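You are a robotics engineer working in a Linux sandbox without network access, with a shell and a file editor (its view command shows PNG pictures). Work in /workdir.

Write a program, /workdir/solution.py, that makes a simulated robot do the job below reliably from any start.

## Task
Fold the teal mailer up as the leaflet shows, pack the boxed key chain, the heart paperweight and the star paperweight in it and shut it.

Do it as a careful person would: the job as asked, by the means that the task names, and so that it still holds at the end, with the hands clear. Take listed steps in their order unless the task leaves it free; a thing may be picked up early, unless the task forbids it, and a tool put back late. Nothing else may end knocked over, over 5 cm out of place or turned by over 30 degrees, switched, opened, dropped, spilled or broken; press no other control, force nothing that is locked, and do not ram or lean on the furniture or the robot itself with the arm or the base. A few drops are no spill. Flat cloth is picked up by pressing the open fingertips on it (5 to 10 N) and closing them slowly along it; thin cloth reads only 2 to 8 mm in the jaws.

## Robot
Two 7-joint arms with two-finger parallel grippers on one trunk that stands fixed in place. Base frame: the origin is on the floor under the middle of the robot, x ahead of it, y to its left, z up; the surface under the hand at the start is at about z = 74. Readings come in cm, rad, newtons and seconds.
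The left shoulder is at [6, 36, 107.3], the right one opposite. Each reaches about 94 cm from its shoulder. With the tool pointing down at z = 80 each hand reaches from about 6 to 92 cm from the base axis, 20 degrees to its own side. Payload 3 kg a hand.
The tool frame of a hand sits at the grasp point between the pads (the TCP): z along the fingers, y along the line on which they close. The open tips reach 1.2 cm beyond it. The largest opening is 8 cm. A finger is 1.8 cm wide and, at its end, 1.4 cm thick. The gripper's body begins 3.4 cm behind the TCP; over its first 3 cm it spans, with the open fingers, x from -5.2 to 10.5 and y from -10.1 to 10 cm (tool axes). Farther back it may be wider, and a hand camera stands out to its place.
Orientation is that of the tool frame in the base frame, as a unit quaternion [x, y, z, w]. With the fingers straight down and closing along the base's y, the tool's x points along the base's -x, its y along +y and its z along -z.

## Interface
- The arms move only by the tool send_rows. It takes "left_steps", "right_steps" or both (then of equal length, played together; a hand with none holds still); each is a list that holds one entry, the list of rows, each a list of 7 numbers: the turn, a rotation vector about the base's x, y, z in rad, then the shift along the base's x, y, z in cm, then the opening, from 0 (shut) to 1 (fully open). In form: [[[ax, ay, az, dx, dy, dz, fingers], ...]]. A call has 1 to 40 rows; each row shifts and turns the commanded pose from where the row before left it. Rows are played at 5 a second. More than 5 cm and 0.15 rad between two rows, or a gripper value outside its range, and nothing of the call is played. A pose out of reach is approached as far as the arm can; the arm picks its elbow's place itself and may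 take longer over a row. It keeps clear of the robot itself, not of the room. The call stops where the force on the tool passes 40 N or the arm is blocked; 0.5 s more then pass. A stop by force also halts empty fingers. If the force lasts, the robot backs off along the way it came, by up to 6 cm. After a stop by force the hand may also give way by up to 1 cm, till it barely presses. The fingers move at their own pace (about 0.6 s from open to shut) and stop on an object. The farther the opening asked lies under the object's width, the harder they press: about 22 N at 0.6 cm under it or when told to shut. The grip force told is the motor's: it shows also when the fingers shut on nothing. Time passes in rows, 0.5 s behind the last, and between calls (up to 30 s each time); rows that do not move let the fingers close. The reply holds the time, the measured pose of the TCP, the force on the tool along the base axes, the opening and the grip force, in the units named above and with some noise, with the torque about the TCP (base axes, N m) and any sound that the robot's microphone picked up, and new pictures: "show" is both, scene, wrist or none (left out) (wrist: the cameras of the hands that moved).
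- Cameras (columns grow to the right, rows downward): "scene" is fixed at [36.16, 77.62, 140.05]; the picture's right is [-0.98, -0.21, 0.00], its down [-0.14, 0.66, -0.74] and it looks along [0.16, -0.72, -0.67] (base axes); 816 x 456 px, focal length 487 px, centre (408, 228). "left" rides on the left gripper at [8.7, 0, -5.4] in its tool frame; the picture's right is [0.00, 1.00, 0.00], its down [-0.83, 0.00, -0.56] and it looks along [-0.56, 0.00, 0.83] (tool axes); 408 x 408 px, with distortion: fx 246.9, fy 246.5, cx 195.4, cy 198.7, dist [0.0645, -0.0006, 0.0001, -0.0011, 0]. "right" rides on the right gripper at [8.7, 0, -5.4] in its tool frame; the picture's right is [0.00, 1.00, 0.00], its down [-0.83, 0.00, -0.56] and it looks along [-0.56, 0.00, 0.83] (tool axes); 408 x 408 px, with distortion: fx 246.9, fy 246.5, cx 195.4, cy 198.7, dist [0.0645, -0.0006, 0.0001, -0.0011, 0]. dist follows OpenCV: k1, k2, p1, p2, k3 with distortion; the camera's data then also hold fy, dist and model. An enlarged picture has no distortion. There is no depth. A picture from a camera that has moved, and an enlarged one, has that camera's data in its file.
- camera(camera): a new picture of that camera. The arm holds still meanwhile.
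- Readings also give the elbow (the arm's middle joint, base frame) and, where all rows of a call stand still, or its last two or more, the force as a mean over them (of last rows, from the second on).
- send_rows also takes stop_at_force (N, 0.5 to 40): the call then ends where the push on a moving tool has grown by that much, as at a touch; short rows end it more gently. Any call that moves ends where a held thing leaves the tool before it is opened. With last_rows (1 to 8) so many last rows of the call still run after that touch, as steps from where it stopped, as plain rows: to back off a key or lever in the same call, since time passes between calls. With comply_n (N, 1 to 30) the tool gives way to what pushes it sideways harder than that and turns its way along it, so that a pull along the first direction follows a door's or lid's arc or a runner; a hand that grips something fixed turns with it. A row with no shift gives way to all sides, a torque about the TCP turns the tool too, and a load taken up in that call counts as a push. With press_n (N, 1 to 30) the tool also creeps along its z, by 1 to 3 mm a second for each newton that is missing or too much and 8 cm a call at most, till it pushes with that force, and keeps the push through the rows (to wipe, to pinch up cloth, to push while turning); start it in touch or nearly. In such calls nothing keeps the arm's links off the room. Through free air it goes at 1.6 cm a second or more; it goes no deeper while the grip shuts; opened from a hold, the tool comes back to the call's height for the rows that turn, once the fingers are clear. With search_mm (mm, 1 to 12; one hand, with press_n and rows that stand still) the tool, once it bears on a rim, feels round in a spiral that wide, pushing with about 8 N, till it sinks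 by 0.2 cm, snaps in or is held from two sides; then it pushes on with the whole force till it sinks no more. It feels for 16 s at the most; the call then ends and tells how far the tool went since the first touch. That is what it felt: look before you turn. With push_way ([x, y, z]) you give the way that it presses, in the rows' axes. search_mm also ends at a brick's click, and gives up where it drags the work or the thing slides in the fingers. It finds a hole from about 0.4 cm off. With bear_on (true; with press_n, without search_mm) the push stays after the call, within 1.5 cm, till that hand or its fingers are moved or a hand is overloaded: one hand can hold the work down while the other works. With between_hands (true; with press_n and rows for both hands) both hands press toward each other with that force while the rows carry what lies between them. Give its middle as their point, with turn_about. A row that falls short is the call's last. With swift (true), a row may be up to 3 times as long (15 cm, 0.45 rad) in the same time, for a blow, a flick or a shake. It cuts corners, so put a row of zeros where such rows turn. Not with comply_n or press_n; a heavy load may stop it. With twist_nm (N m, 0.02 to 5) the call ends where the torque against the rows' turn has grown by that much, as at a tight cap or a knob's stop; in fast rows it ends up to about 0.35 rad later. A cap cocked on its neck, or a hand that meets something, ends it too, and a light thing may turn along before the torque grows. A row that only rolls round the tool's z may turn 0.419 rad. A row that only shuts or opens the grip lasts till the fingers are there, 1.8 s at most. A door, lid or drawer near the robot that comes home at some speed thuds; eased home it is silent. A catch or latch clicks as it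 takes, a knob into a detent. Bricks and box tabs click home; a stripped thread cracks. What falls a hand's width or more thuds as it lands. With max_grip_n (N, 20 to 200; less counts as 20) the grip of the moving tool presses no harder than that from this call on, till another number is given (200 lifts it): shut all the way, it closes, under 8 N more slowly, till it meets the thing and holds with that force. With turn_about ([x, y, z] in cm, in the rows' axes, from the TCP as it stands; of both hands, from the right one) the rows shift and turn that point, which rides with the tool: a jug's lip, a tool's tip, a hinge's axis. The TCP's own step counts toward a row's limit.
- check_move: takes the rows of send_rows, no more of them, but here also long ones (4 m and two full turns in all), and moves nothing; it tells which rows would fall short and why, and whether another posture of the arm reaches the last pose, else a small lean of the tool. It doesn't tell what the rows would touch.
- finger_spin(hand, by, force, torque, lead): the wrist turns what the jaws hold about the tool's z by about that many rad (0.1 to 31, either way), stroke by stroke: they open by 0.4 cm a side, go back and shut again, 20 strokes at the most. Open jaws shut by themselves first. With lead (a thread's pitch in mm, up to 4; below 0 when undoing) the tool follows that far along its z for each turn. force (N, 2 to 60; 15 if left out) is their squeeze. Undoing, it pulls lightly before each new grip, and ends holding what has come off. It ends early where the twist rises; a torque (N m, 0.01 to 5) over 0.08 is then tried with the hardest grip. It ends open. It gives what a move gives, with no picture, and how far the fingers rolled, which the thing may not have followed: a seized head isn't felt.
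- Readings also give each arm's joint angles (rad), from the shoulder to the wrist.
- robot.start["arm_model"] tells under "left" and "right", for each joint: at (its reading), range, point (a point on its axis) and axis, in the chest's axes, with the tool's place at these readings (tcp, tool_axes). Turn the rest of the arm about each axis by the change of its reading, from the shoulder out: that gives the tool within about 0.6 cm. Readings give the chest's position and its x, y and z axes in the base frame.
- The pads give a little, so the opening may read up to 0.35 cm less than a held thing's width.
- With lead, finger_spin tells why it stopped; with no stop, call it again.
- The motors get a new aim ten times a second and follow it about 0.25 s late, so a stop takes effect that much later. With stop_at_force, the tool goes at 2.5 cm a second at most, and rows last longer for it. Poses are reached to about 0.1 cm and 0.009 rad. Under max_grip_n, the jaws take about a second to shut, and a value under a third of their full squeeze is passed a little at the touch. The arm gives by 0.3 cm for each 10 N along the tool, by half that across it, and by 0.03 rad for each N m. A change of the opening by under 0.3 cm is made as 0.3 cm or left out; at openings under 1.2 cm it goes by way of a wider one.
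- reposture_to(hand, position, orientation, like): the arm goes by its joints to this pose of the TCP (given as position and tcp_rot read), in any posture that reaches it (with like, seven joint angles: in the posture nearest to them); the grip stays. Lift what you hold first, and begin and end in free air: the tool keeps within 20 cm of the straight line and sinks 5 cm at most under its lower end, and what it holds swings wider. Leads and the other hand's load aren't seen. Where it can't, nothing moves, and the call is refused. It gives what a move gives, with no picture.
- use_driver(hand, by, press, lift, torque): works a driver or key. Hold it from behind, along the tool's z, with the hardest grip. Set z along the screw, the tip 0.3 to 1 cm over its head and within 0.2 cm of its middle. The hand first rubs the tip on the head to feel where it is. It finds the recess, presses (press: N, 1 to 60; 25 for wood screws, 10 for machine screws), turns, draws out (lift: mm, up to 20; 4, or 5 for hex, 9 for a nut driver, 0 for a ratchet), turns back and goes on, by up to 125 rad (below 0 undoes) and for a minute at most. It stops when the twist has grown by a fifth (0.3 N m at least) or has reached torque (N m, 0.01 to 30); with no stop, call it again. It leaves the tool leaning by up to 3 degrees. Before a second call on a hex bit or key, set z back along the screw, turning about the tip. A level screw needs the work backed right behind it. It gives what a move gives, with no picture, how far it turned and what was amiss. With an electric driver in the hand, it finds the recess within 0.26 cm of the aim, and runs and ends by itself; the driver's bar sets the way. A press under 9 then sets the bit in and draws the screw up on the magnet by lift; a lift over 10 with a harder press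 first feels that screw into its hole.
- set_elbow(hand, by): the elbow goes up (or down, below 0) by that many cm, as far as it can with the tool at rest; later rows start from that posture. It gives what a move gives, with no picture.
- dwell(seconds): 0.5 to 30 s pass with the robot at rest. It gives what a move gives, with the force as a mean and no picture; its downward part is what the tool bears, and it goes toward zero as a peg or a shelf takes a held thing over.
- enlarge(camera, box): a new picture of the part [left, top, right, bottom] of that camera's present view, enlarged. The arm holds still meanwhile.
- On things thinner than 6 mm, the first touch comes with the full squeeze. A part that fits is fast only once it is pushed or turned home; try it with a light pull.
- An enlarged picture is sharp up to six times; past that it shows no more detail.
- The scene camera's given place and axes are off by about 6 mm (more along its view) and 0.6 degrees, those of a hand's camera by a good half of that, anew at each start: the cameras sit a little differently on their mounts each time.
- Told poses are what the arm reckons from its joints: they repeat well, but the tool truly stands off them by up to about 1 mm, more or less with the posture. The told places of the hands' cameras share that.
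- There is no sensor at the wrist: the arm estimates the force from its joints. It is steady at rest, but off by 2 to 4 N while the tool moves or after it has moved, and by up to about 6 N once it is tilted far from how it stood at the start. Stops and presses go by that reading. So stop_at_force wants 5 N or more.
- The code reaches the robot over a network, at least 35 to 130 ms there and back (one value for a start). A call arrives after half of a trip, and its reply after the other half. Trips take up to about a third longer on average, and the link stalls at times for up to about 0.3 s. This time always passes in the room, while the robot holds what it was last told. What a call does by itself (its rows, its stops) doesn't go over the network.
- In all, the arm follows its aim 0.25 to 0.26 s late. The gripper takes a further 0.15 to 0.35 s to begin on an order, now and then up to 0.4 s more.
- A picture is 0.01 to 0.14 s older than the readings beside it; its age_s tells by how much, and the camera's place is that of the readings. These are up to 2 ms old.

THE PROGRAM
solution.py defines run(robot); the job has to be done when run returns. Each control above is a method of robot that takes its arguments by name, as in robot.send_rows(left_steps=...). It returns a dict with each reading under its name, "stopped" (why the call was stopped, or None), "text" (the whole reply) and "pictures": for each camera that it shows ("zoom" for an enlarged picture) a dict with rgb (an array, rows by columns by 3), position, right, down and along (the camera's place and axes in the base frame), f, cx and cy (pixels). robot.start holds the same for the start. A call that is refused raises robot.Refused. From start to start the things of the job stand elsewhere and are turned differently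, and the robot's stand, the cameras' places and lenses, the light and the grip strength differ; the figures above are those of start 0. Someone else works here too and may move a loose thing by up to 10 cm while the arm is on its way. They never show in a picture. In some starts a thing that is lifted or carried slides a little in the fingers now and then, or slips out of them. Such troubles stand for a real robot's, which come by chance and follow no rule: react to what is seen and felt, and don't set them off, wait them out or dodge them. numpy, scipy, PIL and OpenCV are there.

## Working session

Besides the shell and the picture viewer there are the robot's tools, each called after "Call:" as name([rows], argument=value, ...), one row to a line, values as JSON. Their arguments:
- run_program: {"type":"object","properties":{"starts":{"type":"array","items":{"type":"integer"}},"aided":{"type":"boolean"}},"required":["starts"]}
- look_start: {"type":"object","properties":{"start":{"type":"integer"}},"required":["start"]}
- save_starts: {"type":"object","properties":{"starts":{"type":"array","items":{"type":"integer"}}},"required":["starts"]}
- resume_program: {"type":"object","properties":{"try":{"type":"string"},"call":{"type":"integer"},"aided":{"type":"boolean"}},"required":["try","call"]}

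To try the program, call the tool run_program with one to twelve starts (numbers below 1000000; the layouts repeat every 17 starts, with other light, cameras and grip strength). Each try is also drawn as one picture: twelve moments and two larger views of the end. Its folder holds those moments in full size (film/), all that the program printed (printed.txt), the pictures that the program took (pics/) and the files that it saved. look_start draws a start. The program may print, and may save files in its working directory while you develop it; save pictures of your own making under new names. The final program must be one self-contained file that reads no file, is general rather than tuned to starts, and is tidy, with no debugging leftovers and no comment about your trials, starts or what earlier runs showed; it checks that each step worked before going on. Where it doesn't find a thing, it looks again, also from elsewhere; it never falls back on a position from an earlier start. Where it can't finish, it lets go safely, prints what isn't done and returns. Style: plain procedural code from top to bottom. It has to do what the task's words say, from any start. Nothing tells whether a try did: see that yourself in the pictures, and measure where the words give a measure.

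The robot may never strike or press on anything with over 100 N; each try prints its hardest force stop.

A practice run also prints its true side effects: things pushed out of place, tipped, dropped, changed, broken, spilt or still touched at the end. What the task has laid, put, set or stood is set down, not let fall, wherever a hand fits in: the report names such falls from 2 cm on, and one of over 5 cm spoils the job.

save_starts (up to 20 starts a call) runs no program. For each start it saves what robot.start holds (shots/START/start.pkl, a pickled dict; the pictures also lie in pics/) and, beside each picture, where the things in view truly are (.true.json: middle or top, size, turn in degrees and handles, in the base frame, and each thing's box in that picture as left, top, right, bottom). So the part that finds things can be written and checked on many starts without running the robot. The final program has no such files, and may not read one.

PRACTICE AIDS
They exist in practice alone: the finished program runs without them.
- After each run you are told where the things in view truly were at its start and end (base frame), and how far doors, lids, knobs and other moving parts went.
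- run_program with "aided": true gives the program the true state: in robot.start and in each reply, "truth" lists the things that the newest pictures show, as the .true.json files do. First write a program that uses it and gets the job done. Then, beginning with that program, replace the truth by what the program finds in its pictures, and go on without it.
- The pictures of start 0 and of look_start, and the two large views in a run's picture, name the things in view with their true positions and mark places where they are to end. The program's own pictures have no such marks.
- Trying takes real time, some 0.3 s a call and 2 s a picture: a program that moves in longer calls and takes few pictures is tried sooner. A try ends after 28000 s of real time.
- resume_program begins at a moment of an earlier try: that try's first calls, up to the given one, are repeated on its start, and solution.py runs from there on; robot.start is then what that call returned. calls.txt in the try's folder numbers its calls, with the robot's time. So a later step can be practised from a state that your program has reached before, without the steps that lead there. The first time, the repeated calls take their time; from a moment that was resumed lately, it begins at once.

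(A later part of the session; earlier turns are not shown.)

Call:
run_program(starts=[102,107,109,112,116,104])

```text
start 102: the program ran to its end; ended at 621 s after 286 calls; force stops 0; side effects: none; picture: runs/058_start102/film.png
truly, at the start (base frame, cm): teal mailer middle [42.9, 19.2, 74.1], turned -109.0 degrees; boxed key chain middle [65.7, -10.2, 74.8], turned -84.0 degrees; teal mailer inside top [43.3, 19.1, 74.3], turned -109.0 degrees; heart paperweight middle [46.4, -27.0, 74.8], turned 129.0 degrees; star paperweight middle [42.1, -10.1, 74.8], turned 39.0 degrees; teal mailer left back ear middle [56.0, 27.8, 74.1], turned to 0.0 degrees (shut 90.0, open 0.0); teal mailer left wall top middle [48.5, 35.8, 74.1], turned to 0.0 degrees (shut 90.0, open 0.0); teal mailer left inner wall middle [49.7, 39.5, 74.1], turned to 0.0 degrees (shut 90.0, open 0.0); teal mailer left outer wall middle [47.2, 32.0, 74.1], turned to 0.0 degrees (shut 90.0, open 0.0); teal mailer left lid wing middle [65.0, 23.9, 74.1], turned to 0.0 degrees (shut 90.0, open 0.0); teal mailer back wall middle [52.2, 16.1, 74.1], turned to -0.0 degrees (shut 90.0, open 0.0); teal mailer left front ear middle [37.7, 33.9, 74.1], turned to -0.0 degrees (shut 90.0, open 0.0); teal mailer lid middle [61.4, 13.0, 74.1], turned to -0.0 degrees (shut 90.0, open 0.0); blue t-shirt middle [71.3, -51.1, 76.2], its own corners (two of the hem, then the upper outer ends) [[70.7, -48.0, 74.1], [68.8, -50.4, 74.2], [74.0, -56.1, 74.1], [62.5, -49.5, 74.6]], the middle of its top edge [79.2, -49.9, 75.2], 25% lying open; teal mailer tuck flap middle [70.2, 10.1, 74.1], turned to -0.0 degrees (shut 90.0, open 0.0); teal mailer front wall middle [33.7, 22.3, 74.1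], turned to 0.0 degrees (shut 90.0, open 0.0)
truly, at the end (base frame, cm): teal mailer middle [47.7, 10.0, 74.1], turned -89.0 degrees; boxed key chain middle [48.0, 13.6, 75.1], turned -89.0 degrees; teal mailer inside top [48.1, 10.0, 74.3], turned -89.0 degrees; heart paperweight middle [45.1, 6.4, 75.1], turned -179.0 degrees; star paperweight middle [50.0, 5.8, 75.1], turned 34.0 degrees; teal mailer right wall top middle [47.8, 0.4, 81.5], turned to 85.9 degrees (shut 90.0, open 0.0); teal mailer left wall top middle [47.5, 19.5, 81.5], turned to 86.1 degrees (shut 90.0, open 0.0); teal mailer right outer wall middle [47.9, 0.1, 77.8], turned to 89.6 degrees (shut 90.0, open 0.0); teal mailer right inner wall middle [47.8, 0.8, 77.9], turned to 93.5 degrees (shut 90.0, open 0.0); teal mailer right lid wing middle [47.9, 1.5, 78.5], turned to 95.8 degrees (shut 90.0, open 0.0); teal mailer left outer wall middle [47.5, 19.8, 77.8], turned to 89.7 degrees (shut 90.0, open 0.0); teal mailer right back ear middle [51.2, 0.5, 77.6], turned to 89.6 degrees (shut 90.0, open 0.0); teal mailer left lid wing middle [47.7, 18.4, 78.5], turned to 96.3 degrees (shut 90.0, open 0.0); teal mailer left inner wall middle [47.6, 19.1, 77.9], turned to 93.3 degrees (shut 90.0, open 0.0); teal mailer lid middle [47.7, 10.0, 81.3], turned to 90.7 degrees (shut 90.0, open 0.0); teal mailer tuck flap middle [41.8, 9.9, 77.8], turned to 88.9 degrees (shut 90.0, open 0.0)
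truly, parts that move: teal mailer left back ear turns from 90 (shut) to 0 (open) degrees: 0 at the start, -3.5 to 172 on the way, 90.1 at the end; teal mailer left wall top turns from 90 (shut) to 0 (open) degrees: 0 at the start, 0 to 99 on the way, 86.1 at the end; teal mailer left inner wall turns from 90 (shut) to 0 (open) degrees: 0 at the start, 0 to 118.2 on the way, 93.3 at the end; teal mailer left outer wall turns from 90 (shut) to 0 (open) degrees: 0 at the start, -0.1 to 90.3 on the way, 89.7 at the end; teal mailer left lid wing turns from 90 (shut) to 0 (open) degrees: 0 at the start, -29.5 to 170.4 on the way, 96.3 at the end; teal mailer back wall turns from 90 (shut) to 0 (open) degrees: -0 at the start, -0.6 to 137 on the way, 91 at the end; teal mailer left front ear turns from 90 (shut) to 0 (open) degrees: -0 at the start, -62.2 to 157.3 on the way, 89.5 at the end; teal mailer lid turns from 90 (shut) to 0 (open) degrees: -0 at the start, -99.1 to 90.7 on the way, 90.7 at the end
Trying again, as the heart paperweight is not in the jaws.
The mailer is folded, packed and shut.

start 107: the program ran to its end; ended at 610 s after 291 calls; force stops 0; side effects: none; picture: runs/058_start107/film.png
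truly, at the start (base frame, cm): teal mailer middle [54.3, 14.5, 74.1], turned -102.0 degrees; boxed key chain middle [56.8, -20.0, 74.8], turned 84.0 degrees; teal mailer inside top [54.7, 14.4, 74.3], turned -102.0 degrees; heart paperweight middle [41.5, -18.0, 74.8], turned 46.0 degrees; star paperweight middle [41.9, -26.7, 74.8], turned -82.0 degrees; teal mailer front wall middle [44.8, 16.6, 74.1], turned to 0.0 degrees (shut 90.0, open 0.0); teal mailer left front ear middle [47.4, 28.5, 74.1], turned to -0.0 degrees (shut 90.0, open 0.0); teal mailer left outer wall middle [57.2, 27.7, 74.1], turned to 0.0 degrees (shut 90.0, open 0.0); teal mailer left wall top middle [58.0, 31.6, 74.1], turned to 0.0 degrees (shut 90.0, open 0.0); teal mailer back wall middle [63.9, 12.5, 74.1], turned to -0.0 degrees (shut 90.0, open 0.0); teal mailer left back ear middle [66.4, 24.5, 74.1], turned to 0.0 degrees (shut 90.0, open 0.0); teal mailer right front ear middle [42.3, 4.5, 74.1], turned to -0.0 degrees (shut 90.0, open 0.0); teal mailer left inner wall middle [58.8, 35.5, 74.1], turned to 0.0 degrees (shut 90.0, open 0.0); teal mailer right outer wall middle [51.5, 1.3, 74.1], turned to -0.0 degrees (shut 90.0, open 0.0); teal mailer right back ear middle [61.2, 0.5, 74.1], turned to 0.0 degrees (shut 90.0, open 0.0); teal mailer right wall top middle [50.7, -2.6, 74.1], turned to 0.0 degrees (shut 90.0, open 0.0)
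truly, at the end (base frame, cm): teal mailer middle [47.9, 9.6, 74.1], turned -90.0 degrees; boxed key chain middle [48.3, 13.3, 75.1], turned 90.0 degrees; teal mailer inside top [48.3, 9.6, 74.3], turned -90.0 degrees; heart paperweight middle [45.5, 6.2, 75.1], turned -5.0 degrees; star paperweight middle [50.4, 4.5, 75.1], turned -76.0 degrees; teal mailer left wall top middle [48.0, 19.2, 81.5], turned to 86.5 degrees (shut 90.0, open 0.0); teal mailer right wall top middle [47.9, 0.1, 81.5], turned to 86.0 degrees (shut 90.0, open 0.0); teal mailer right outer wall middle [47.9, -0.2, 77.8], turned to 89.6 degrees (shut 90.0, open 0.0); teal mailer left outer wall middle [48.0, 19.5, 77.8], turned to 89.6 degrees (shut 90.0, open 0.0); teal mailer right inner wall middle [47.9, 0.5, 77.9], turned to 93.4 degrees (shut 90.0, open 0.0); teal mailer right lid wing middle [48.0, 1.2, 78.6], turned to 95.9 degrees (shut 90.0, open 0.0); teal mailer left lid wing middle [48.0, 18.2, 78.6], turned to 92.1 degrees (shut 90.0, open 0.0); teal mailer right back ear middle [51.2, 0.1, 77.6], turned to 89.6 degrees (shut 90.0, open 0.0); teal mailer left inner wall middle [48.0, 18.8, 77.9], turned to 93.0 degrees (shut 90.0, open 0.0); teal mailer lid middle [47.9, 9.6, 81.3], turned to 90.3 degrees (shut 90.0, open 0.0); teal mailer tuck flap middle [42.0, 9.7, 77.9], turned to 89.4 degrees (shut 90.0, open 0.0)
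truly, parts that move: teal mailer front wall turns from 90 (shut) to 0 (open) degrees: 0 at the start, 0 to 158.3 on the way, 89.3 at the end; teal mailer left front ear turns from 90 (shut) to 0 (open) degrees: -0 at the start, -63.7 to 159.7 on the way, 89.6 at the end; teal mailer left outer wall turns from 90 (shut) to 0 (open) degrees: 0 at the start, -0.1 to 90.3 on the way, 89.6 at the end; teal mailer left wall top turns from 90 (shut) to 0 (open) degrees: 0 at the start, 0 to 98.2 on the way, 86.5 at the end; teal mailer back wall turns from 90 (shut) to 0 (open) degrees: -0 at the start, -0.6 to 136.5 on the way, 91 at the end; teal mailer left back ear turns from 90 (shut) to 0 (open) degrees: 0 at the start, -2.8 to 172 on the way, 90.3 at the end; teal mailer right front ear turns from 90 (shut) to 0 (open) degrees: -0 at the start, -63.7 to 163 on the way, 89.6 at the end; teal mailer left inner wall turns from 90 (shut) to 0 (open) degrees: 0 at the start, 0 to 119.3 on the way, 93 at the end
The mailer is folded, packed and shut.

start 109: the program ran to its end; ended at 631 s after 290 calls; force stops 0; side effects: none; picture: runs/058_start109/film.png
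truly, at the start (base frame, cm): teal mailer middle [41.1, 22.7, 74.1], turned -77.0 degrees; boxed key chain middle [45.6, -6.9, 74.8], turned 90.0 degrees; teal mailer inside top [41.5, 22.8, 74.3], turned -77.0 degrees; heart paperweight middle [48.8, -20.6, 74.8], turned 148.0 degrees; star paperweight middle [57.2, 6.3, 74.8], turned -168.0 degrees; teal mailer left lid wing middle [57.4, 38.3, 74.1], turned to 0.0 degrees (shut 90.0, open 0.0); teal mailer left back ear middle [47.7, 36.9, 74.1], turned to 0.0 degrees (shut 90.0, open 0.0); teal mailer lid middle [60.1, 27.2, 74.1], turned to -0.0 degrees (shut 90.0, open 0.0); teal mailer back wall middle [50.7, 25.0, 74.1], turned to -0.0 degrees (shut 90.0, open 0.0); teal mailer tuck flap middle [69.1, 29.3, 74.1], turned to -0.0 degrees (shut 90.0, open 0.0); teal mailer left outer wall middle [38.0, 35.9, 74.1], turned to 0.0 degrees (shut 90.0, open 0.0); teal mailer left wall top middle [37.1, 39.8, 74.1], turned to 0.0 degrees (shut 90.0, open 0.0); teal mailer right lid wing middle [62.7, 16.1, 74.1], turned to 0.0 degrees (shut 90.0, open 0.0); teal mailer left inner wall middle [36.2, 43.6, 74.1], turned to 0.0 degrees (shut 90.0, open 0.0); teal mailer right back ear middle [53.4, 13.0, 74.1], turned to 0.0 degrees (shut 90.0, open 0.0); teal mailer right inner wall middle [46.1, 1.9, 74.1], turned to 0.0 degrees (shut 90.0, open 0.0)
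truly, at the end (base frame, cm): teal mailer middle [47.8, 10.1, 74.1], turned -89.0 degrees; boxed key chain middle [48.0, 13.7, 75.1], turned 91.0 degrees; teal mailer inside top [48.2, 10.1, 74.3], turned -89.0 degrees; heart paperweight middle [45.2, 6.7, 75.1], turned -177.0 degrees; star paperweight middle [50.2, 5.4, 75.1], turned -174.0 degrees; teal mailer left wall top middle [47.6, 19.6, 81.5], turned to 86.5 degrees (shut 90.0, open 0.0); teal mailer right wall top middle [47.9, 0.6, 81.5], turned to 86.7 degrees (shut 90.0, open 0.0); teal mailer left outer wall middle [47.6, 19.9, 77.8], turned to 89.6 degrees (shut 90.0, open 0.0); teal mailer right outer wall middle [47.9, 0.2, 77.8], turned to 89.6 degrees (shut 90.0, open 0.0); teal mailer left lid wing middle [47.7, 18.5, 78.7], turned to 96.3 degrees (shut 90.0, open 0.0); teal mailer left inner wall middle [47.6, 19.2, 77.9], turned to 92.9 degrees (shut 90.0, open 0.0); teal mailer right lid wing middle [47.9, 1.7, 78.7], turned to 96.0 degrees (shut 90.0, open 0.0); teal mailer right inner wall middle [47.9, 0.9, 77.9], turned to 92.8 degrees (shut 90.0, open 0.0); teal mailer right back ear middle [51.2, 0.6, 77.6], turned to 89.6 degrees (shut 90.0, open 0.0); teal mailer lid middle [47.8, 10.1, 81.4], turned to 89.0 degrees (shut 90.0, open 0.0); teal mailer tuck flap middle [41.9, 10.0, 78.1], turned to 90.6 degrees (shut 90.0, open 0.0)
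truly, parts that move: teal mailer left lid wing turns from 90 (shut) to 0 (open) degrees: 0 at the start, -29 to 170.1 on the way, 96.3 at the end; teal mailer left back ear turns from 90 (shut) to 0 (open) degrees: 0 at the start, -1.7 to 172 on the way, 89.8 at the end; teal mailer lid turns from 90 (shut) to 0 (open) degrees: -0 at the start, -96.7 to 89 on the way, 89 at the end; teal mailer back wall turns from 90 (shut) to 0 (open) degrees: -0 at the start, -0.7 to 135.6 on the way, 91 at the end; teal mailer tuck flap turns from 90 (shut) to 0 (open) degrees: -0 at the start, -0 to 114.5 on the way, 90.6 at the end; teal mailer left outer wall turns from 90 (shut) to 0 (open) degrees: 0 at the start, -0.1 to 90.4 on the way, 89.6 at the end; teal mailer left wall top turns from 90 (shut) to 0 (open) degrees: 0 at the start, 0 to 98.9 on the way, 86.5 at the end; teal mailer right lid wing turns from 90 (shut) to 0 (open) degrees: 0 at the start, 0 to 169.2 on the way, 96 at the end
Trying again, as the boxed key chain is not in the jaws.
The mailer is folded, packed and shut.

start 112: the program ran to its end; ended at 636 s after 299 calls; force stops 0; side effects: none; picture: runs/058_start112/film.png
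truly, at the start (base frame, cm): teal mailer middle [53.8, 20.5, 74.1], turned -54.0 degrees; boxed key chain middle [68.0, -18.0, 74.8], turned 71.0 degrees; teal mailer inside top [54.1, 20.7, 74.3], turned -54.0 degrees; heart paperweight middle [57.0, -9.4, 74.8], turned -80.0 degrees; star paperweight middle [71.0, -9.0, 74.8], turned 70.0 degrees; teal mailer back wall middle [61.8, 26.3, 74.1], turned to -0.0 degrees (shut 90.0, open 0.0); teal mailer left back ear middle [54.4, 36.1, 74.1], turned to 0.0 degrees (shut 90.0, open 0.0); teal mailer lid middle [69.5, 31.9, 74.1], turned to -0.0 degrees (shut 90.0, open 0.0); teal mailer left lid wing middle [62.8, 41.2, 74.1], turned to 0.0 degrees (shut 90.0, open 0.0); teal mailer left outer wall middle [45.9, 31.4, 74.1], turned to -0.0 degrees (shut 90.0, open 0.0); teal mailer left wall top middle [43.5, 34.6, 74.1], turned to 0.0 degrees (shut 90.0, open 0.0); teal mailer right back ear middle [68.8, 16.3, 74.1], turned to 0.0 degrees (shut 90.0, open 0.0); teal mailer right lid wing middle [76.3, 22.7, 74.1], turned to 0.0 degrees (shut 90.0, open 0.0); teal mailer tuck flap middle [77.0, 37.4, 74.1], turned to -0.0 degrees (shut 90.0, open 0.0); teal mailer left inner wall middle [41.2, 37.8, 74.1], turned to 0.0 degrees (shut 90.0, open 0.0); teal mailer front wall middle [45.9, 14.8, 74.1], turned to 0.0 degrees (shut 90.0, open 0.0)
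truly, at the end (base frame, cm): teal mailer middle [47.8, 9.9, 74.1], turned -90.0 degrees; boxed key chain middle [48.1, 13.7, 75.1], turned 90.0 degrees; teal mailer inside top [48.2, 9.9, 74.3], turned -90.0 degrees; heart paperweight middle [45.3, 6.5, 75.1], turned 4.0 degrees; star paperweight middle [50.0, 5.2, 75.1], turned 68.0 degrees; teal mailer left wall top middle [47.8, 19.4, 81.5], turned to 86.1 degrees (shut 90.0, open 0.0); teal mailer right wall top middle [47.9, 0.4, 81.5], turned to 86.1 degrees (shut 90.0, open 0.0); teal mailer right outer wall middle [47.9, 0.0, 77.8], turned to 89.6 degrees (shut 90.0, open 0.0); teal mailer left lid wing middle [47.9, 18.6, 78.6], turned to 89.3 degrees (shut 90.0, open 0.0); teal mailer left outer wall middle [47.8, 19.7, 77.8], turned to 89.7 degrees (shut 90.0, open 0.0); teal mailer right lid wing middle [47.9, 1.3, 78.6], turned to 92.9 degrees (shut 90.0, open 0.0); teal mailer right inner wall middle [47.9, 0.7, 77.9], turned to 93.3 degrees (shut 90.0, open 0.0); teal mailer left inner wall middle [47.8, 19.0, 77.9], turned to 93.4 degrees (shut 90.0, open 0.0); teal mailer lid middle [47.9, 9.9, 81.4], turned to 89.6 degrees (shut 90.0, open 0.0); teal mailer tuck flap middle [41.9, 9.9, 78.0], turned to 90.1 degrees (shut 90.0, open 0.0); teal mailer front wall middle [41.6, 9.9, 77.8], turned to 89.3 degrees (shut 90.0, open 0.0)
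truly, parts that move: teal mailer back wall turns from 90 (shut) to 0 (open) degrees: -0 at the start, -0.6 to 136.1 on the way, 91 at the end; teal mailer left back ear turns from 90 (shut) to 0 (open) degrees: 0 at the start, -2.3 to 172 on the way, 90.2 at the end; teal mailer lid turns from 90 (shut) to 0 (open) degrees: -0 at the start, -97.5 to 89.6 on the way, 89.6 at the end; teal mailer left lid wing turns from 90 (shut) to 0 (open) degrees: 0 at the start, -29.1 to 165.8 on the way, 89.3 at the end; teal mailer left outer wall turns from 90 (shut) to 0 (open) degrees: -0 at the start, -0.1 to 90.3 on the way, 89.7 at the end; teal mailer left wall top turns from 90 (shut) to 0 (open) degrees: 0 at the start, -0.1 to 98.1 on the way, 86.1 at the end; teal mailer right back ear turns from 90 (shut) to 0 (open) degrees: 0 at the start, -1.2 to 172 on the way, 89.6 at the end; teal mailer right lid wing turns from 90 (shut) to 0 (open) degrees: 0 at the start, 0 to 168.1 on the way, 92.9 at the end
The mailer is folded, packed and shut.

start 116: the program ran to its end; ended at 615 s after 283 calls; force stops 0; side effects: none; picture: runs/058_start116/film.png
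truly, at the start (base frame, cm): teal mailer middle [38.9, 12.0, 74.1], turned -71.0 degrees; boxed key chain middle [35.0, -32.3, 74.8], turned -97.0 degrees; teal mailer inside top [39.3, 12.2, 74.3], turned -71.0 degrees; heart paperweight middle [55.3, -22.2, 74.8], turned -12.0 degrees; star paperweight middle [46.9, -18.8, 74.8], turned 95.0 degrees; teal mailer right inner wall middle [45.8, -8.2, 74.1], turned to 0.0 degrees (shut 90.0, open 0.0); teal mailer back wall middle [48.2, 15.2, 74.1], turned to -0.0 degrees (shut 90.0, open 0.0); teal mailer lid middle [57.3, 18.3, 74.1], turned to -0.0 degrees (shut 90.0, open 0.0); teal mailer right wall top middle [44.6, -4.5, 74.1], turned to 0.0 degrees (shut 90.0, open 0.0); teal mailer left back ear middle [44.1, 26.8, 74.1], turned to 0.0 degrees (shut 90.0, open 0.0); teal mailer left lid wing middle [53.6, 29.2, 74.1], turned to 0.0 degrees (shut 90.0, open 0.0); teal mailer right back ear middle [52.0, 3.6, 74.1], turned to 0.0 degrees (shut 90.0, open 0.0); teal mailer right lid wing middle [61.0, 7.5, 74.1], turned to 0.0 degrees (shut 90.0, open 0.0); teal mailer tuck flap middle [66.0, 21.3, 74.1], turned to -0.0 degrees (shut 90.0, open 0.0); teal mailer right outer wall middle [43.3, -0.7, 74.1], turned to -0.0 degrees (shut 90.0, open 0.0); teal mailer left outer wall middle [34.5, 24.8, 74.1], turned to 0.0 degrees (shut 90.0, open 0.0)
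truly, at the end (base frame, cm): teal mailer middle [48.1, 10.2, 74.1], turned -89.0 degrees; boxed key chain middle [48.5, 14.0, 75.1], turned -88.0 degrees; teal mailer inside top [48.5, 10.2, 74.3], turned -89.0 degrees; heart paperweight middle [45.8, 6.7, 75.1], turned 1.0 degrees; star paperweight middle [50.5, 5.8, 75.1], turned 109.0 degrees; teal mailer left wall top middle [48.0, 19.8, 81.4], turned to 91.1 degrees (shut 90.0, open 0.0); teal mailer right wall top middle [48.2, 0.7, 81.5], turned to 85.5 degrees (shut 90.0, open 0.0); teal mailer right outer wall middle [48.2, 0.4, 77.8], turned to 89.6 degrees (shut 90.0, open 0.0); teal mailer left outer wall middle [48.0, 20.1, 77.8], turned to 89.6 degrees (shut 90.0, open 0.0); teal mailer left lid wing middle [48.0, 18.7, 78.6], turned to 95.7 degrees (shut 90.0, open 0.0); teal mailer right inner wall middle [48.2, 1.1, 77.9], turned to 93.9 degrees (shut 90.0, open 0.0); teal mailer right lid wing middle [48.2, 1.8, 78.6], turned to 95.5 degrees (shut 90.0, open 0.0); teal mailer lid middle [48.1, 10.2, 81.4], turned to 89.9 degrees (shut 90.0, open 0.0); teal mailer tuck flap middle [42.2, 10.2, 77.9], turned to 89.8 degrees (shut 90.0, open 0.0); teal mailer front wall middle [41.9, 10.2, 77.8], turned to 89.3 degrees (shut 90.0, open 0.0); teal mailer back wall middle [54.2, 10.3, 77.8], turned to 91.0 degrees (shut 90.0, open 0.0)
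truly, parts that move: teal mailer right inner wall turns from 90 (shut) to 0 (open) degrees: 0 at the start, -0.6 to 119.5 on the way, 93.9 at the end; teal mailer back wall turns from 90 (shut) to 0 (open) degrees: -0 at the start, -0.7 to 134.7 on the way, 91 at the end; teal mailer lid turns from 90 (shut) to 0 (open) degrees: -0 at the start, -95.6 to 89.9 on the way, 89.9 at the end; teal mailer right wall top turns from 90 (shut) to 0 (open) degrees: 0 at the start, -1 to 98.4 on the way, 85.5 at the end; teal mailer left back ear turns from 90 (shut) to 0 (open) degrees: 0 at the start, -0.7 to 172 on the way, 90.2 at the end; teal mailer left lid wing turns from 90 (shut) to 0 (open) degrees: 0 at the start, -28.7 to 168.1 on the way, 95.7 at the end; teal mailer right back ear turns from 90 (shut) to 0 (open) degrees: 0 at the start, -0.7 to 172 on the way, 89.6 at the end; teal mailer right lid wing turns from 90 (shut) to 0 (open) degrees: 0 at the start, 0 to 167.7 on the way, 95.5 at the end
The mailer is folded, packed and shut.

start 104: the program ran to its end; ended at 642 s after 297 calls; force stops 0; side effects: none; picture: runs/058_start104/film.png
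truly, at the start (base frame, cm): teal mailer middle [58.6, 9.0, 74.1], turned -149.0 degrees; boxed key chain middle [41.8, -23.1, 74.8], turned -52.0 degrees; teal mailer inside top [58.8, 8.6, 74.3], turned -149.0 degrees; heart paperweight middle [60.1, -23.8, 74.8], turned 140.0 degrees; star paperweight middle [53.1, -36.3, 74.8], turned 29.0 degrees; teal mailer right lid wing middle [59.0, -13.6, 74.1], turned to 0.0 degrees (shut 90.0, open 0.0); teal mailer front wall middle [53.5, 17.3, 74.1], turned to 0.0 degrees (shut 90.0, open 0.0); teal mailer left front ear middle [64.0, 23.6, 74.1], turned to -0.0 degrees (shut 90.0, open 0.0); teal mailer left outer wall middle [70.1, 16.0, 74.1], turned to 0.0 degrees (shut 90.0, open 0.0); teal mailer right back ear middle [53.2, -5.7, 74.1], turned to 0.0 degrees (shut 90.0, open 0.0); teal mailer tuck flap middle [73.6, -15.5, 74.1], turned to -0.0 degrees (shut 90.0, open 0.0); teal mailer left wall top middle [73.5, 18.1, 74.1], turned to 0.0 degrees (shut 90.0, open 0.0); teal mailer back wall middle [63.7, 0.6, 74.1], turned to -0.0 degrees (shut 90.0, open 0.0); teal mailer left back ear middle [74.1, 7.1, 74.1], turned to 0.0 degrees (shut 90.0, open 0.0); teal mailer left inner wall middle [76.9, 20.1, 74.1], turned to 0.0 degrees (shut 90.0, open 0.0); teal mailer lid middle [68.7, -7.6, 74.1], turned to -0.0 degrees (shut 90.0, open 0.0)
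truly, at the end (base frame, cm): teal mailer middle [48.0, 10.0, 74.1], turned -90.0 degrees; boxed key chain middle [48.2, 13.7, 75.1], turned -90.0 degrees; teal mailer inside top [48.4, 10.0, 74.3], turned -90.0 degrees; heart paperweight middle [45.4, 6.7, 75.1], turned 175.0 degrees; star paperweight middle [50.4, 5.8, 75.1], turned 36.0 degrees; teal mailer left wall top middle [47.9, 19.5, 81.5], turned to 86.6 degrees (shut 90.0, open 0.0); teal mailer right wall top middle [48.0, 0.4, 81.5], turned to 86.1 degrees (shut 90.0, open 0.0); teal mailer right outer wall middle [48.0, 0.1, 77.8], turned to 89.6 degrees (shut 90.0, open 0.0); teal mailer left outer wall middle [47.9, 19.8, 77.8], turned to 89.6 degrees (shut 90.0, open 0.0); teal mailer left lid wing middle [48.0, 18.4, 78.6], turned to 95.5 degrees (shut 90.0, open 0.0); teal mailer left inner wall middle [47.9, 19.1, 77.9], turned to 92.8 degrees (shut 90.0, open 0.0); teal mailer right lid wing middle [48.1, 1.5, 78.6], turned to 94.6 degrees (shut 90.0, open 0.0); teal mailer right inner wall middle [48.0, 0.8, 77.9], turned to 93.3 degrees (shut 90.0, open 0.0); teal mailer lid middle [48.0, 10.0, 81.4], turned to 89.7 degrees (shut 90.0, open 0.0); teal mailer tuck flap middle [42.1, 9.9, 78.0], turned to 90.0 degrees (shut 90.0, open 0.0); teal mailer front wall middle [41.8, 9.9, 77.8], turned to 89.3 degrees (shut 90.0, open 0.0)
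truly, parts that move: teal mailer right lid wing turns from 90 (shut) to 0 (open) degrees: 0 at the start, 0 to 167.4 on the way, 94.6 at the end; teal mailer front wall turns from 90 (shut) to 0 (open) degrees: 0 at the start, 0 to 159.7 on the way, 89.3 at the end; teal mailer left front ear turns from 90 (shut) to 0 (open) degrees: -0 at the start, -68.7 to 159.2 on the way, 89.5 at the end; teal mailer left outer wall turns from 90 (shut) to 0 (open) degrees: 0 at the start, -0.2 to 90.4 on the way, 89.6 at the end; teal mailer right back ear turns from 90 (shut) to 0 (open) degrees: 0 at the start, -1.4 to 172 on the way, 89.6 at the end; teal mailer tuck flap turns from 90 (shut) to 0 (open) degrees: -0 at the start, -0 to 114.7 on the way, 90 at the end; teal mailer left wall top turns from 90 (shut) to 0 (open) degrees: 0 at the start, 0 to 99.2 on the way, 86.6 at the end; teal mailer back wall turns from 90 (shut) to 0 (open) degrees: -0 at the start, -0.7 to 135.6 on the way, 91 at the end
The mailer is folded, packed and shut.
```

```bash
cd /workdir; ls runs/058_start102 runs/058_start102/film
```

```text
runs/058_start102:
calls.txt
film
film.png
pics
printed.txt
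solution.py

runs/058_start102/film:
00_0s.png
01_29s.png
02_59s.png
03_83s.png
04_114s.png
05_145s.png
06_196s.png
07_250s.png
08_310s.png
09_387s.png
10_510s.png
11_621s.png
```

View /workdir/runs/058_start102/film.png

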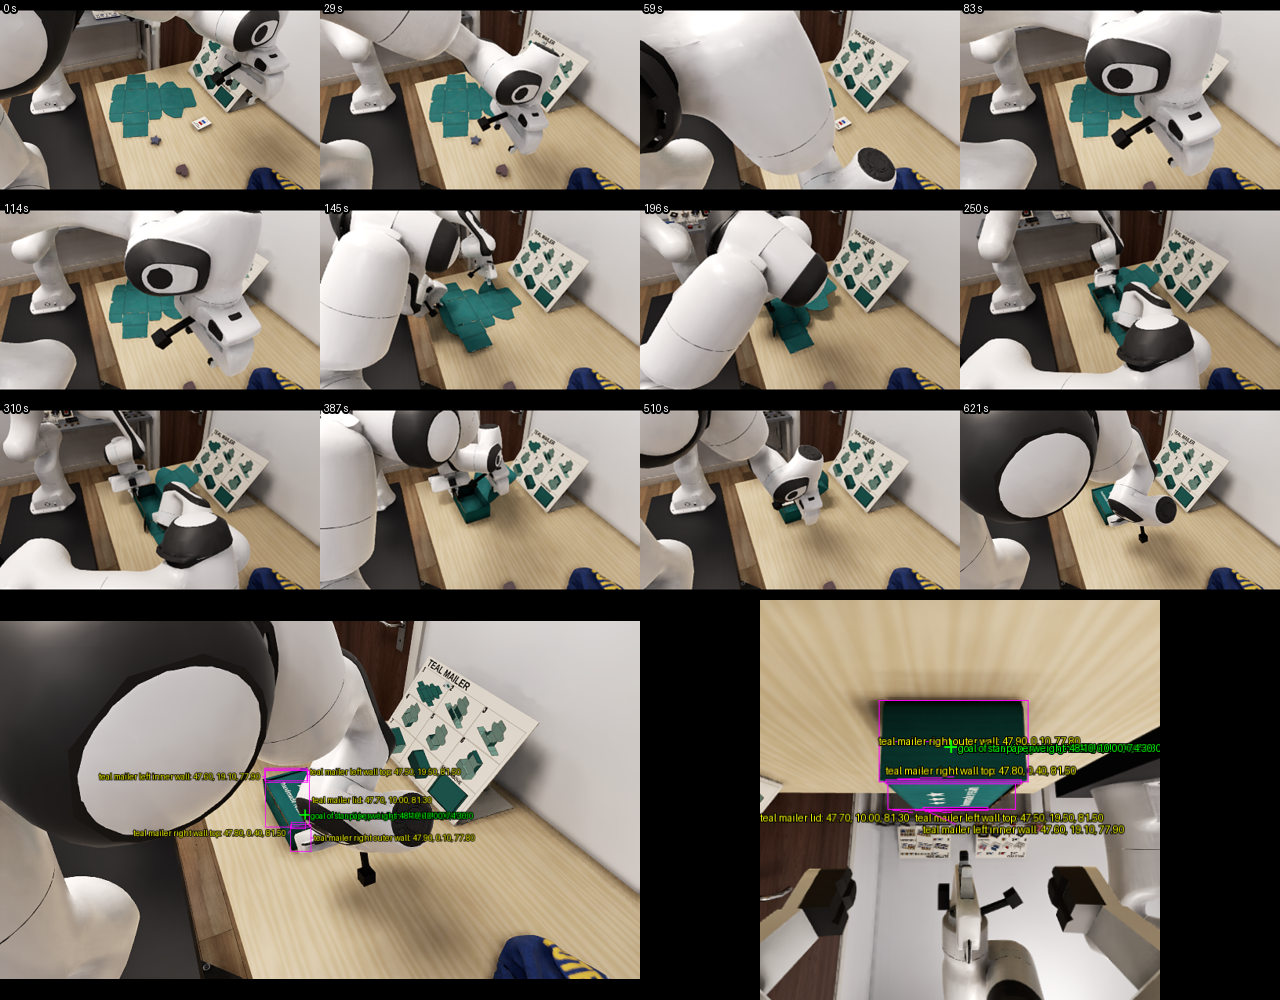

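Call:
run_program(starts=[103,105,106,108,110,111,113,114,115,117,118])

```text
start 103: the program ran to its end; ended at 661 s after 303 calls; force stops 0; side effects: none; picture: runs/059_start103/film.png
truly, at the start (base frame, cm): teal mailer middle [51.5, 18.1, 74.1], turned -8.0 degrees; boxed key chain middle [46.5, -13.8, 74.8], turned -92.0 degrees; teal mailer inside top [51.6, 18.5, 74.3], turned -8.0 degrees; heart paperweight middle [61.6, -6.4, 74.8], turned 138.0 degrees; star paperweight middle [37.0, -19.1, 74.8], turned -179.0 degrees; teal mailer back wall middle [52.9, 27.8, 74.1], turned to -0.0 degrees (shut 90.0, open 0.0); teal mailer lid middle [54.2, 37.4, 74.1], turned to -0.0 degrees (shut 90.0, open 0.0); teal mailer right back ear middle [65.0, 26.0, 74.1], turned to 0.0 degrees (shut 90.0, open 0.0); teal mailer right lid wing middle [65.6, 35.8, 74.1], turned to 0.0 degrees (shut 90.0, open 0.0); teal mailer right outer wall middle [64.9, 16.2, 74.1], turned to 0.0 degrees (shut 90.0, open 0.0); teal mailer left back ear middle [40.7, 29.4, 74.1], turned to 0.0 degrees (shut 90.0, open 0.0); teal mailer tuck flap middle [55.5, 46.5, 74.1], turned to -0.0 degrees (shut 90.0, open 0.0); teal mailer left lid wing middle [42.9, 39.0, 74.1], turned to 0.0 degrees (shut 90.0, open 0.0); teal mailer right wall top middle [68.8, 15.7, 74.1], turned to 0.0 degrees (shut 90.0, open 0.0); blue t-shirt middle [76.3, -46.1, 76.2], its own corners (two of the hem, then the upper outer ends) [[75.7, -43.0, 74.1], [73.8, -45.4, 74.2], [79.0, -51.1, 74.1], [67.5, -44.5, 74.6]], the middle of its top edge [84.2, -44.9, 75.2], 25% lying open; teal mailer left outer wall middle [38.1, 20.0, 74.1], turned to -0.0 degrees (shut 90.0, open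 0.0)
truly, at the end (base frame, cm): teal mailer middle [47.8, 9.6, 74.1], turned -89.0 degrees; boxed key chain middle [48.2, 13.2, 75.1], turned -89.0 degrees; teal mailer inside top [48.2, 9.7, 74.3], turned -89.0 degrees; heart paperweight middle [45.4, 6.1, 75.1], turned -178.0 degrees; star paperweight middle [50.3, 5.0, 75.1], turned -178.0 degrees; teal mailer left wall top middle [47.6, 19.2, 81.4], turned to 93.2 degrees (shut 90.0, open 0.0); teal mailer right wall top middle [47.9, 0.1, 81.5], turned to 86.5 degrees (shut 90.0, open 0.0); teal mailer left lid wing middle [47.7, 18.2, 78.7], turned to 92.5 degrees (shut 90.0, open 0.0); teal mailer left outer wall middle [47.6, 19.5, 77.8], turned to 89.7 degrees (shut 90.0, open 0.0); teal mailer right outer wall middle [47.9, -0.2, 77.8], turned to 89.6 degrees (shut 90.0, open 0.0); teal mailer right lid wing middle [47.9, 1.1, 78.7], turned to 94.1 degrees (shut 90.0, open 0.0); teal mailer right inner wall middle [47.9, 0.5, 77.9], turned to 92.9 degrees (shut 90.0, open 0.0); teal mailer right back ear middle [51.2, 0.2, 77.6], turned to 89.6 degrees (shut 90.0, open 0.0); teal mailer lid middle [47.8, 9.6, 81.5], turned to 88.8 degrees (shut 90.0, open 0.0); teal mailer tuck flap middle [41.9, 9.6, 78.2], turned to 90.9 degrees (shut 90.0, open 0.0); teal mailer front wall middle [41.6, 9.6, 77.8], turned to 89.3 degrees (shut 90.0, open 0.0)
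truly, parts that move: teal mailer back wall turns from 90 (shut) to 0 (open) degrees: -0 at the start, -0.6 to 136.2 on the way, 91 at the end; teal mailer lid turns from 90 (shut) to 0 (open) degrees: -0 at the start, -96.5 to 88.8 on the way, 88.8 at the end; teal mailer right back ear turns from 90 (shut) to 0 (open) degrees: 0 at the start, -1.2 to 172 on the way, 89.6 at the end; teal mailer right lid wing turns from 90 (shut) to 0 (open) degrees: 0 at the start, 0 to 166.3 on the way, 94.1 at the end; teal mailer right outer wall turns from 90 (shut) to 0 (open) degrees: 0 at the start, -1.9 to 90.3 on the way, 89.6 at the end; teal mailer left back ear turns from 90 (shut) to 0 (open) degrees: 0 at the start, -2.4 to 172 on the way, 90 at the end; teal mailer tuck flap turns from 90 (shut) to 0 (open) degrees: -0 at the start, -0 to 121.6 on the way, 90.9 at the end; teal mailer left lid wing turns from 90 (shut) to 0 (open) degrees: 0 at the start, -28.6 to 168.4 on the way, 92.5 at the end
The mailer is folded, packed and shut.

start 105: the program ran to its end; ended at 705 s after 327 calls; force stops 0; side effects: none; picture: runs/059_start105/film.png
truly, at the start (base frame, cm): teal mailer middle [58.3, 14.6, 74.1], turned -5.0 degrees; boxed key chain middle [39.7, -19.4, 74.8], turned -108.0 degrees; teal mailer inside top [58.3, 15.0, 74.3], turned -5.0 degrees; heart paperweight middle [44.6, -5.2, 74.8], turned -130.0 degrees; star paperweight middle [56.8, -10.5, 74.8], turned 30.0 degrees; teal mailer left back ear middle [46.9, 25.3, 74.1], turned to 0.0 degrees (shut 90.0, open 0.0); teal mailer left outer wall middle [44.9, 15.7, 74.1], turned to 0.0 degrees (shut 90.0, open 0.0); teal mailer left wall top middle [40.9, 16.1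, 74.1], turned to 0.0 degrees (shut 90.0, open 0.0); teal mailer left lid wing middle [48.6, 34.9, 74.1], turned to 0.0 degrees (shut 90.0, open 0.0); teal mailer left inner wall middle [37.0, 16.4, 74.1], turned to 0.0 degrees (shut 90.0, open 0.0); teal mailer back wall middle [59.1, 24.4, 74.1], turned to -0.0 degrees (shut 90.0, open 0.0); teal mailer lid middle [60.0, 34.0, 74.1], turned to -0.0 degrees (shut 90.0, open 0.0); teal mailer left front ear middle [45.3, 6.0, 74.1], turned to -0.0 degrees (shut 90.0, open 0.0); teal mailer front wall middle [57.5, 4.8, 74.1], turned to 0.0 degrees (shut 90.0, open 0.0); teal mailer tuck flap middle [60.8, 43.2, 74.1], turned to -0.0 degrees (shut 90.0, open 0.0); teal mailer right back ear middle [71.3, 23.2, 74.1], turned to 0.0 degrees (shut 90.0, open 0.0)
truly, at the end (base frame, cm): teal mailer middle [48.0, 9.6, 74.1], turned -90.0 degrees; boxed key chain middle [48.3, 13.7, 75.1], turned -90.0 degrees; teal mailer inside top [48.4, 9.6, 74.3], turned -90.0 degrees; heart paperweight middle [45.4, 6.5, 75.1], turned 179.0 degrees; star paperweight middle [50.2, 5.5, 75.1], turned 38.0 degrees; teal mailer right wall top middle [48.0, 0.1, 81.5], turned to 86.3 degrees (shut 90.0, open 0.0); teal mailer left wall top middle [48.1, 19.2, 81.5], turned to 86.1 degrees (shut 90.0, open 0.0); teal mailer right outer wall middle [48.0, -0.2, 77.8], turned to 89.6 degrees (shut 90.0, open 0.0); teal mailer right inner wall middle [48.0, 0.5, 77.9], turned to 93.2 degrees (shut 90.0, open 0.0); teal mailer right lid wing middle [48.1, 1.2, 78.6], turned to 95.7 degrees (shut 90.0, open 0.0); teal mailer left outer wall middle [48.1, 19.5, 77.8], turned to 89.7 degrees (shut 90.0, open 0.0); teal mailer left lid wing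 middle [48.1, 18.3, 78.6], turned to 91.0 degrees (shut 90.0, open 0.0); teal mailer left inner wall middle [48.0, 18.8, 77.9], turned to 93.3 degrees (shut 90.0, open 0.0); teal mailer lid middle [48.1, 9.6, 81.3], turned to 90.3 degrees (shut 90.0, open 0.0); teal mailer tuck flap middle [42.1, 9.7, 77.9], turned to 89.4 degrees (shut 90.0, open 0.0); teal mailer front wall middle [41.8, 9.7, 77.8], turned to 89.4 degrees (shut 90.0, open 0.0)
truly, parts that move: teal mailer left back ear turns from 90 (shut) to 0 (open) degrees: 0 at the start, -4.6 to 172 on the way, 90.1 at the end; teal mailer left outer wall turns from 90 (shut) to 0 (open) degrees: 0 at the start, -0.1 to 90.3 on the way, 89.7 at the end; teal mailer left wall top turns from 90 (shut) to 0 (open) degrees: 0 at the start, 0 to 98.7 on the way, 86.1 at the end; teal mailer left lid wing turns from 90 (shut) to 0 (open) degrees: 0 at the start, -28.7 to 168.4 on the way, 91 at the end; teal mailer left inner wall turns from 90 (shut) to 0 (open) degrees: 0 at the start, 0 to 118.9 on the way, 93.3 at the end; teal mailer back wall turns from 90 (shut) to 0 (open) degrees: -0 at the start, -0.6 to 137.7 on the way, 91 at the end; teal mailer lid turns from 90 (shut) to 0 (open) degrees: -0 at the start, -98 to 90.3 on the way, 90.3 at the end; teal mailer left front ear turns from 90 (shut) to 0 (open) degrees: -0 at the start, -68.3 to 161.3 on the way, 89.8 at the end
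Trying again, as the heart paperweight has slipped from the jaws.
The mailer is folded, packed and shut.

start 106: the program ran to its end; ended at 643 s after 302 calls; force stops 0; side effects: none; picture: runs/059_start106/film.png
truly, at the start (base frame, cm): teal mailer middle [49.0, 21.5, 74.1], turned -158.0 degrees; boxed key chain middle [41.4, -21.9, 74.8], turned -139.0 degrees; teal mailer inside top [49.1, 21.2, 74.3], turned -158.0 degrees; heart paperweight middle [57.6, -22.0, 74.8], turned 151.0 degrees; star paperweight middle [64.3, -14.3, 74.8], turned 165.0 degrees; teal mailer left outer wall middle [61.5, 26.5, 74.1], turned to 0.0 degrees (shut 90.0, open 0.0); teal mailer left back ear middle [63.9, 17.1, 74.1], turned to 0.0 degrees (shut 90.0, open 0.0); teal mailer back wall middle [52.6, 12.4, 74.1], turned to -0.0 degrees (shut 90.0, open 0.0); teal mailer left wall top middle [65.2, 28.0, 74.1], turned to 0.0 degrees (shut 90.0, open 0.0); teal mailer left front ear middle [56.8, 35.0, 74.1], turned to -0.0 degrees (shut 90.0, open 0.0); teal mailer left inner wall middle [68.9, 29.4, 74.1], turned to 0.0 degrees (shut 90.0, open 0.0); teal mailer front wall middle [45.4, 30.6, 74.1], turned to 0.0 degrees (shut 90.0, open 0.0); teal mailer left lid wing middle [66.8, 7.7, 74.1], turned to 0.0 degrees (shut 90.0, open 0.0); teal mailer lid middle [56.1, 3.5, 74.1], turned to -0.0 degrees (shut 90.0, open 0.0); teal mailer right back ear middle [41.1, 8.0, 74.1], turned to 0.0 degrees (shut 90.0, open 0.0); teal mailer right outer wall middle [36.4, 16.6, 74.1], turned to -0.0 degrees (shut 90.0, open 0.0)
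truly, at the end (base frame, cm): teal mailer middle [48.0, 10.6, 74.1], turned -90.0 degrees; boxed key chain middle [48.4, 14.5, 75.1], turned -89.0 degrees; teal mailer inside top [48.4, 10.6, 74.3], turned -90.0 degrees; heart paperweight middle [45.6, 7.4, 75.1], turned 177.0 degrees; star paperweight middle [50.5, 6.0, 75.1], turned -176.0 degrees; teal mailer left wall top middle [47.9, 20.1, 81.5], turned to 88.6 degrees (shut 90.0, open 0.0); teal mailer right wall top middle [48.0, 1.1, 81.5], turned to 86.2 degrees (shut 90.0, open 0.0); teal mailer right outer wall middle [48.0, 0.8, 77.8], turned to 89.6 degrees (shut 90.0, open 0.0); teal mailer left outer wall middle [47.9, 20.5, 77.8], turned to 89.6 degrees (shut 90.0, open 0.0); teal mailer left lid wing middle [48.0, 19.0, 78.7], turned to 95.4 degrees (shut 90.0, open 0.0); teal mailer right lid wing middle [48.0, 2.2, 78.7], turned to 96.1 degrees (shut 90.0, open 0.0); teal mailer right inner wall middle [48.0, 1.5, 77.9], turned to 93.2 degrees (shut 90.0, open 0.0); teal mailer right back ear middle [51.3, 1.1, 77.6], turned to 89.6 degrees (shut 90.0, open 0.0); teal mailer lid middle [48.0, 10.6, 81.5], turned to 88.9 degrees (shut 90.0, open 0.0); teal mailer tuck flap middle [42.1, 10.6, 78.2], turned to 90.8 degrees (shut 90.0, open 0.0); teal mailer front wall middle [41.8, 10.6, 77.8], turned to 89.3 degrees (shut 90.0, open 0.0)
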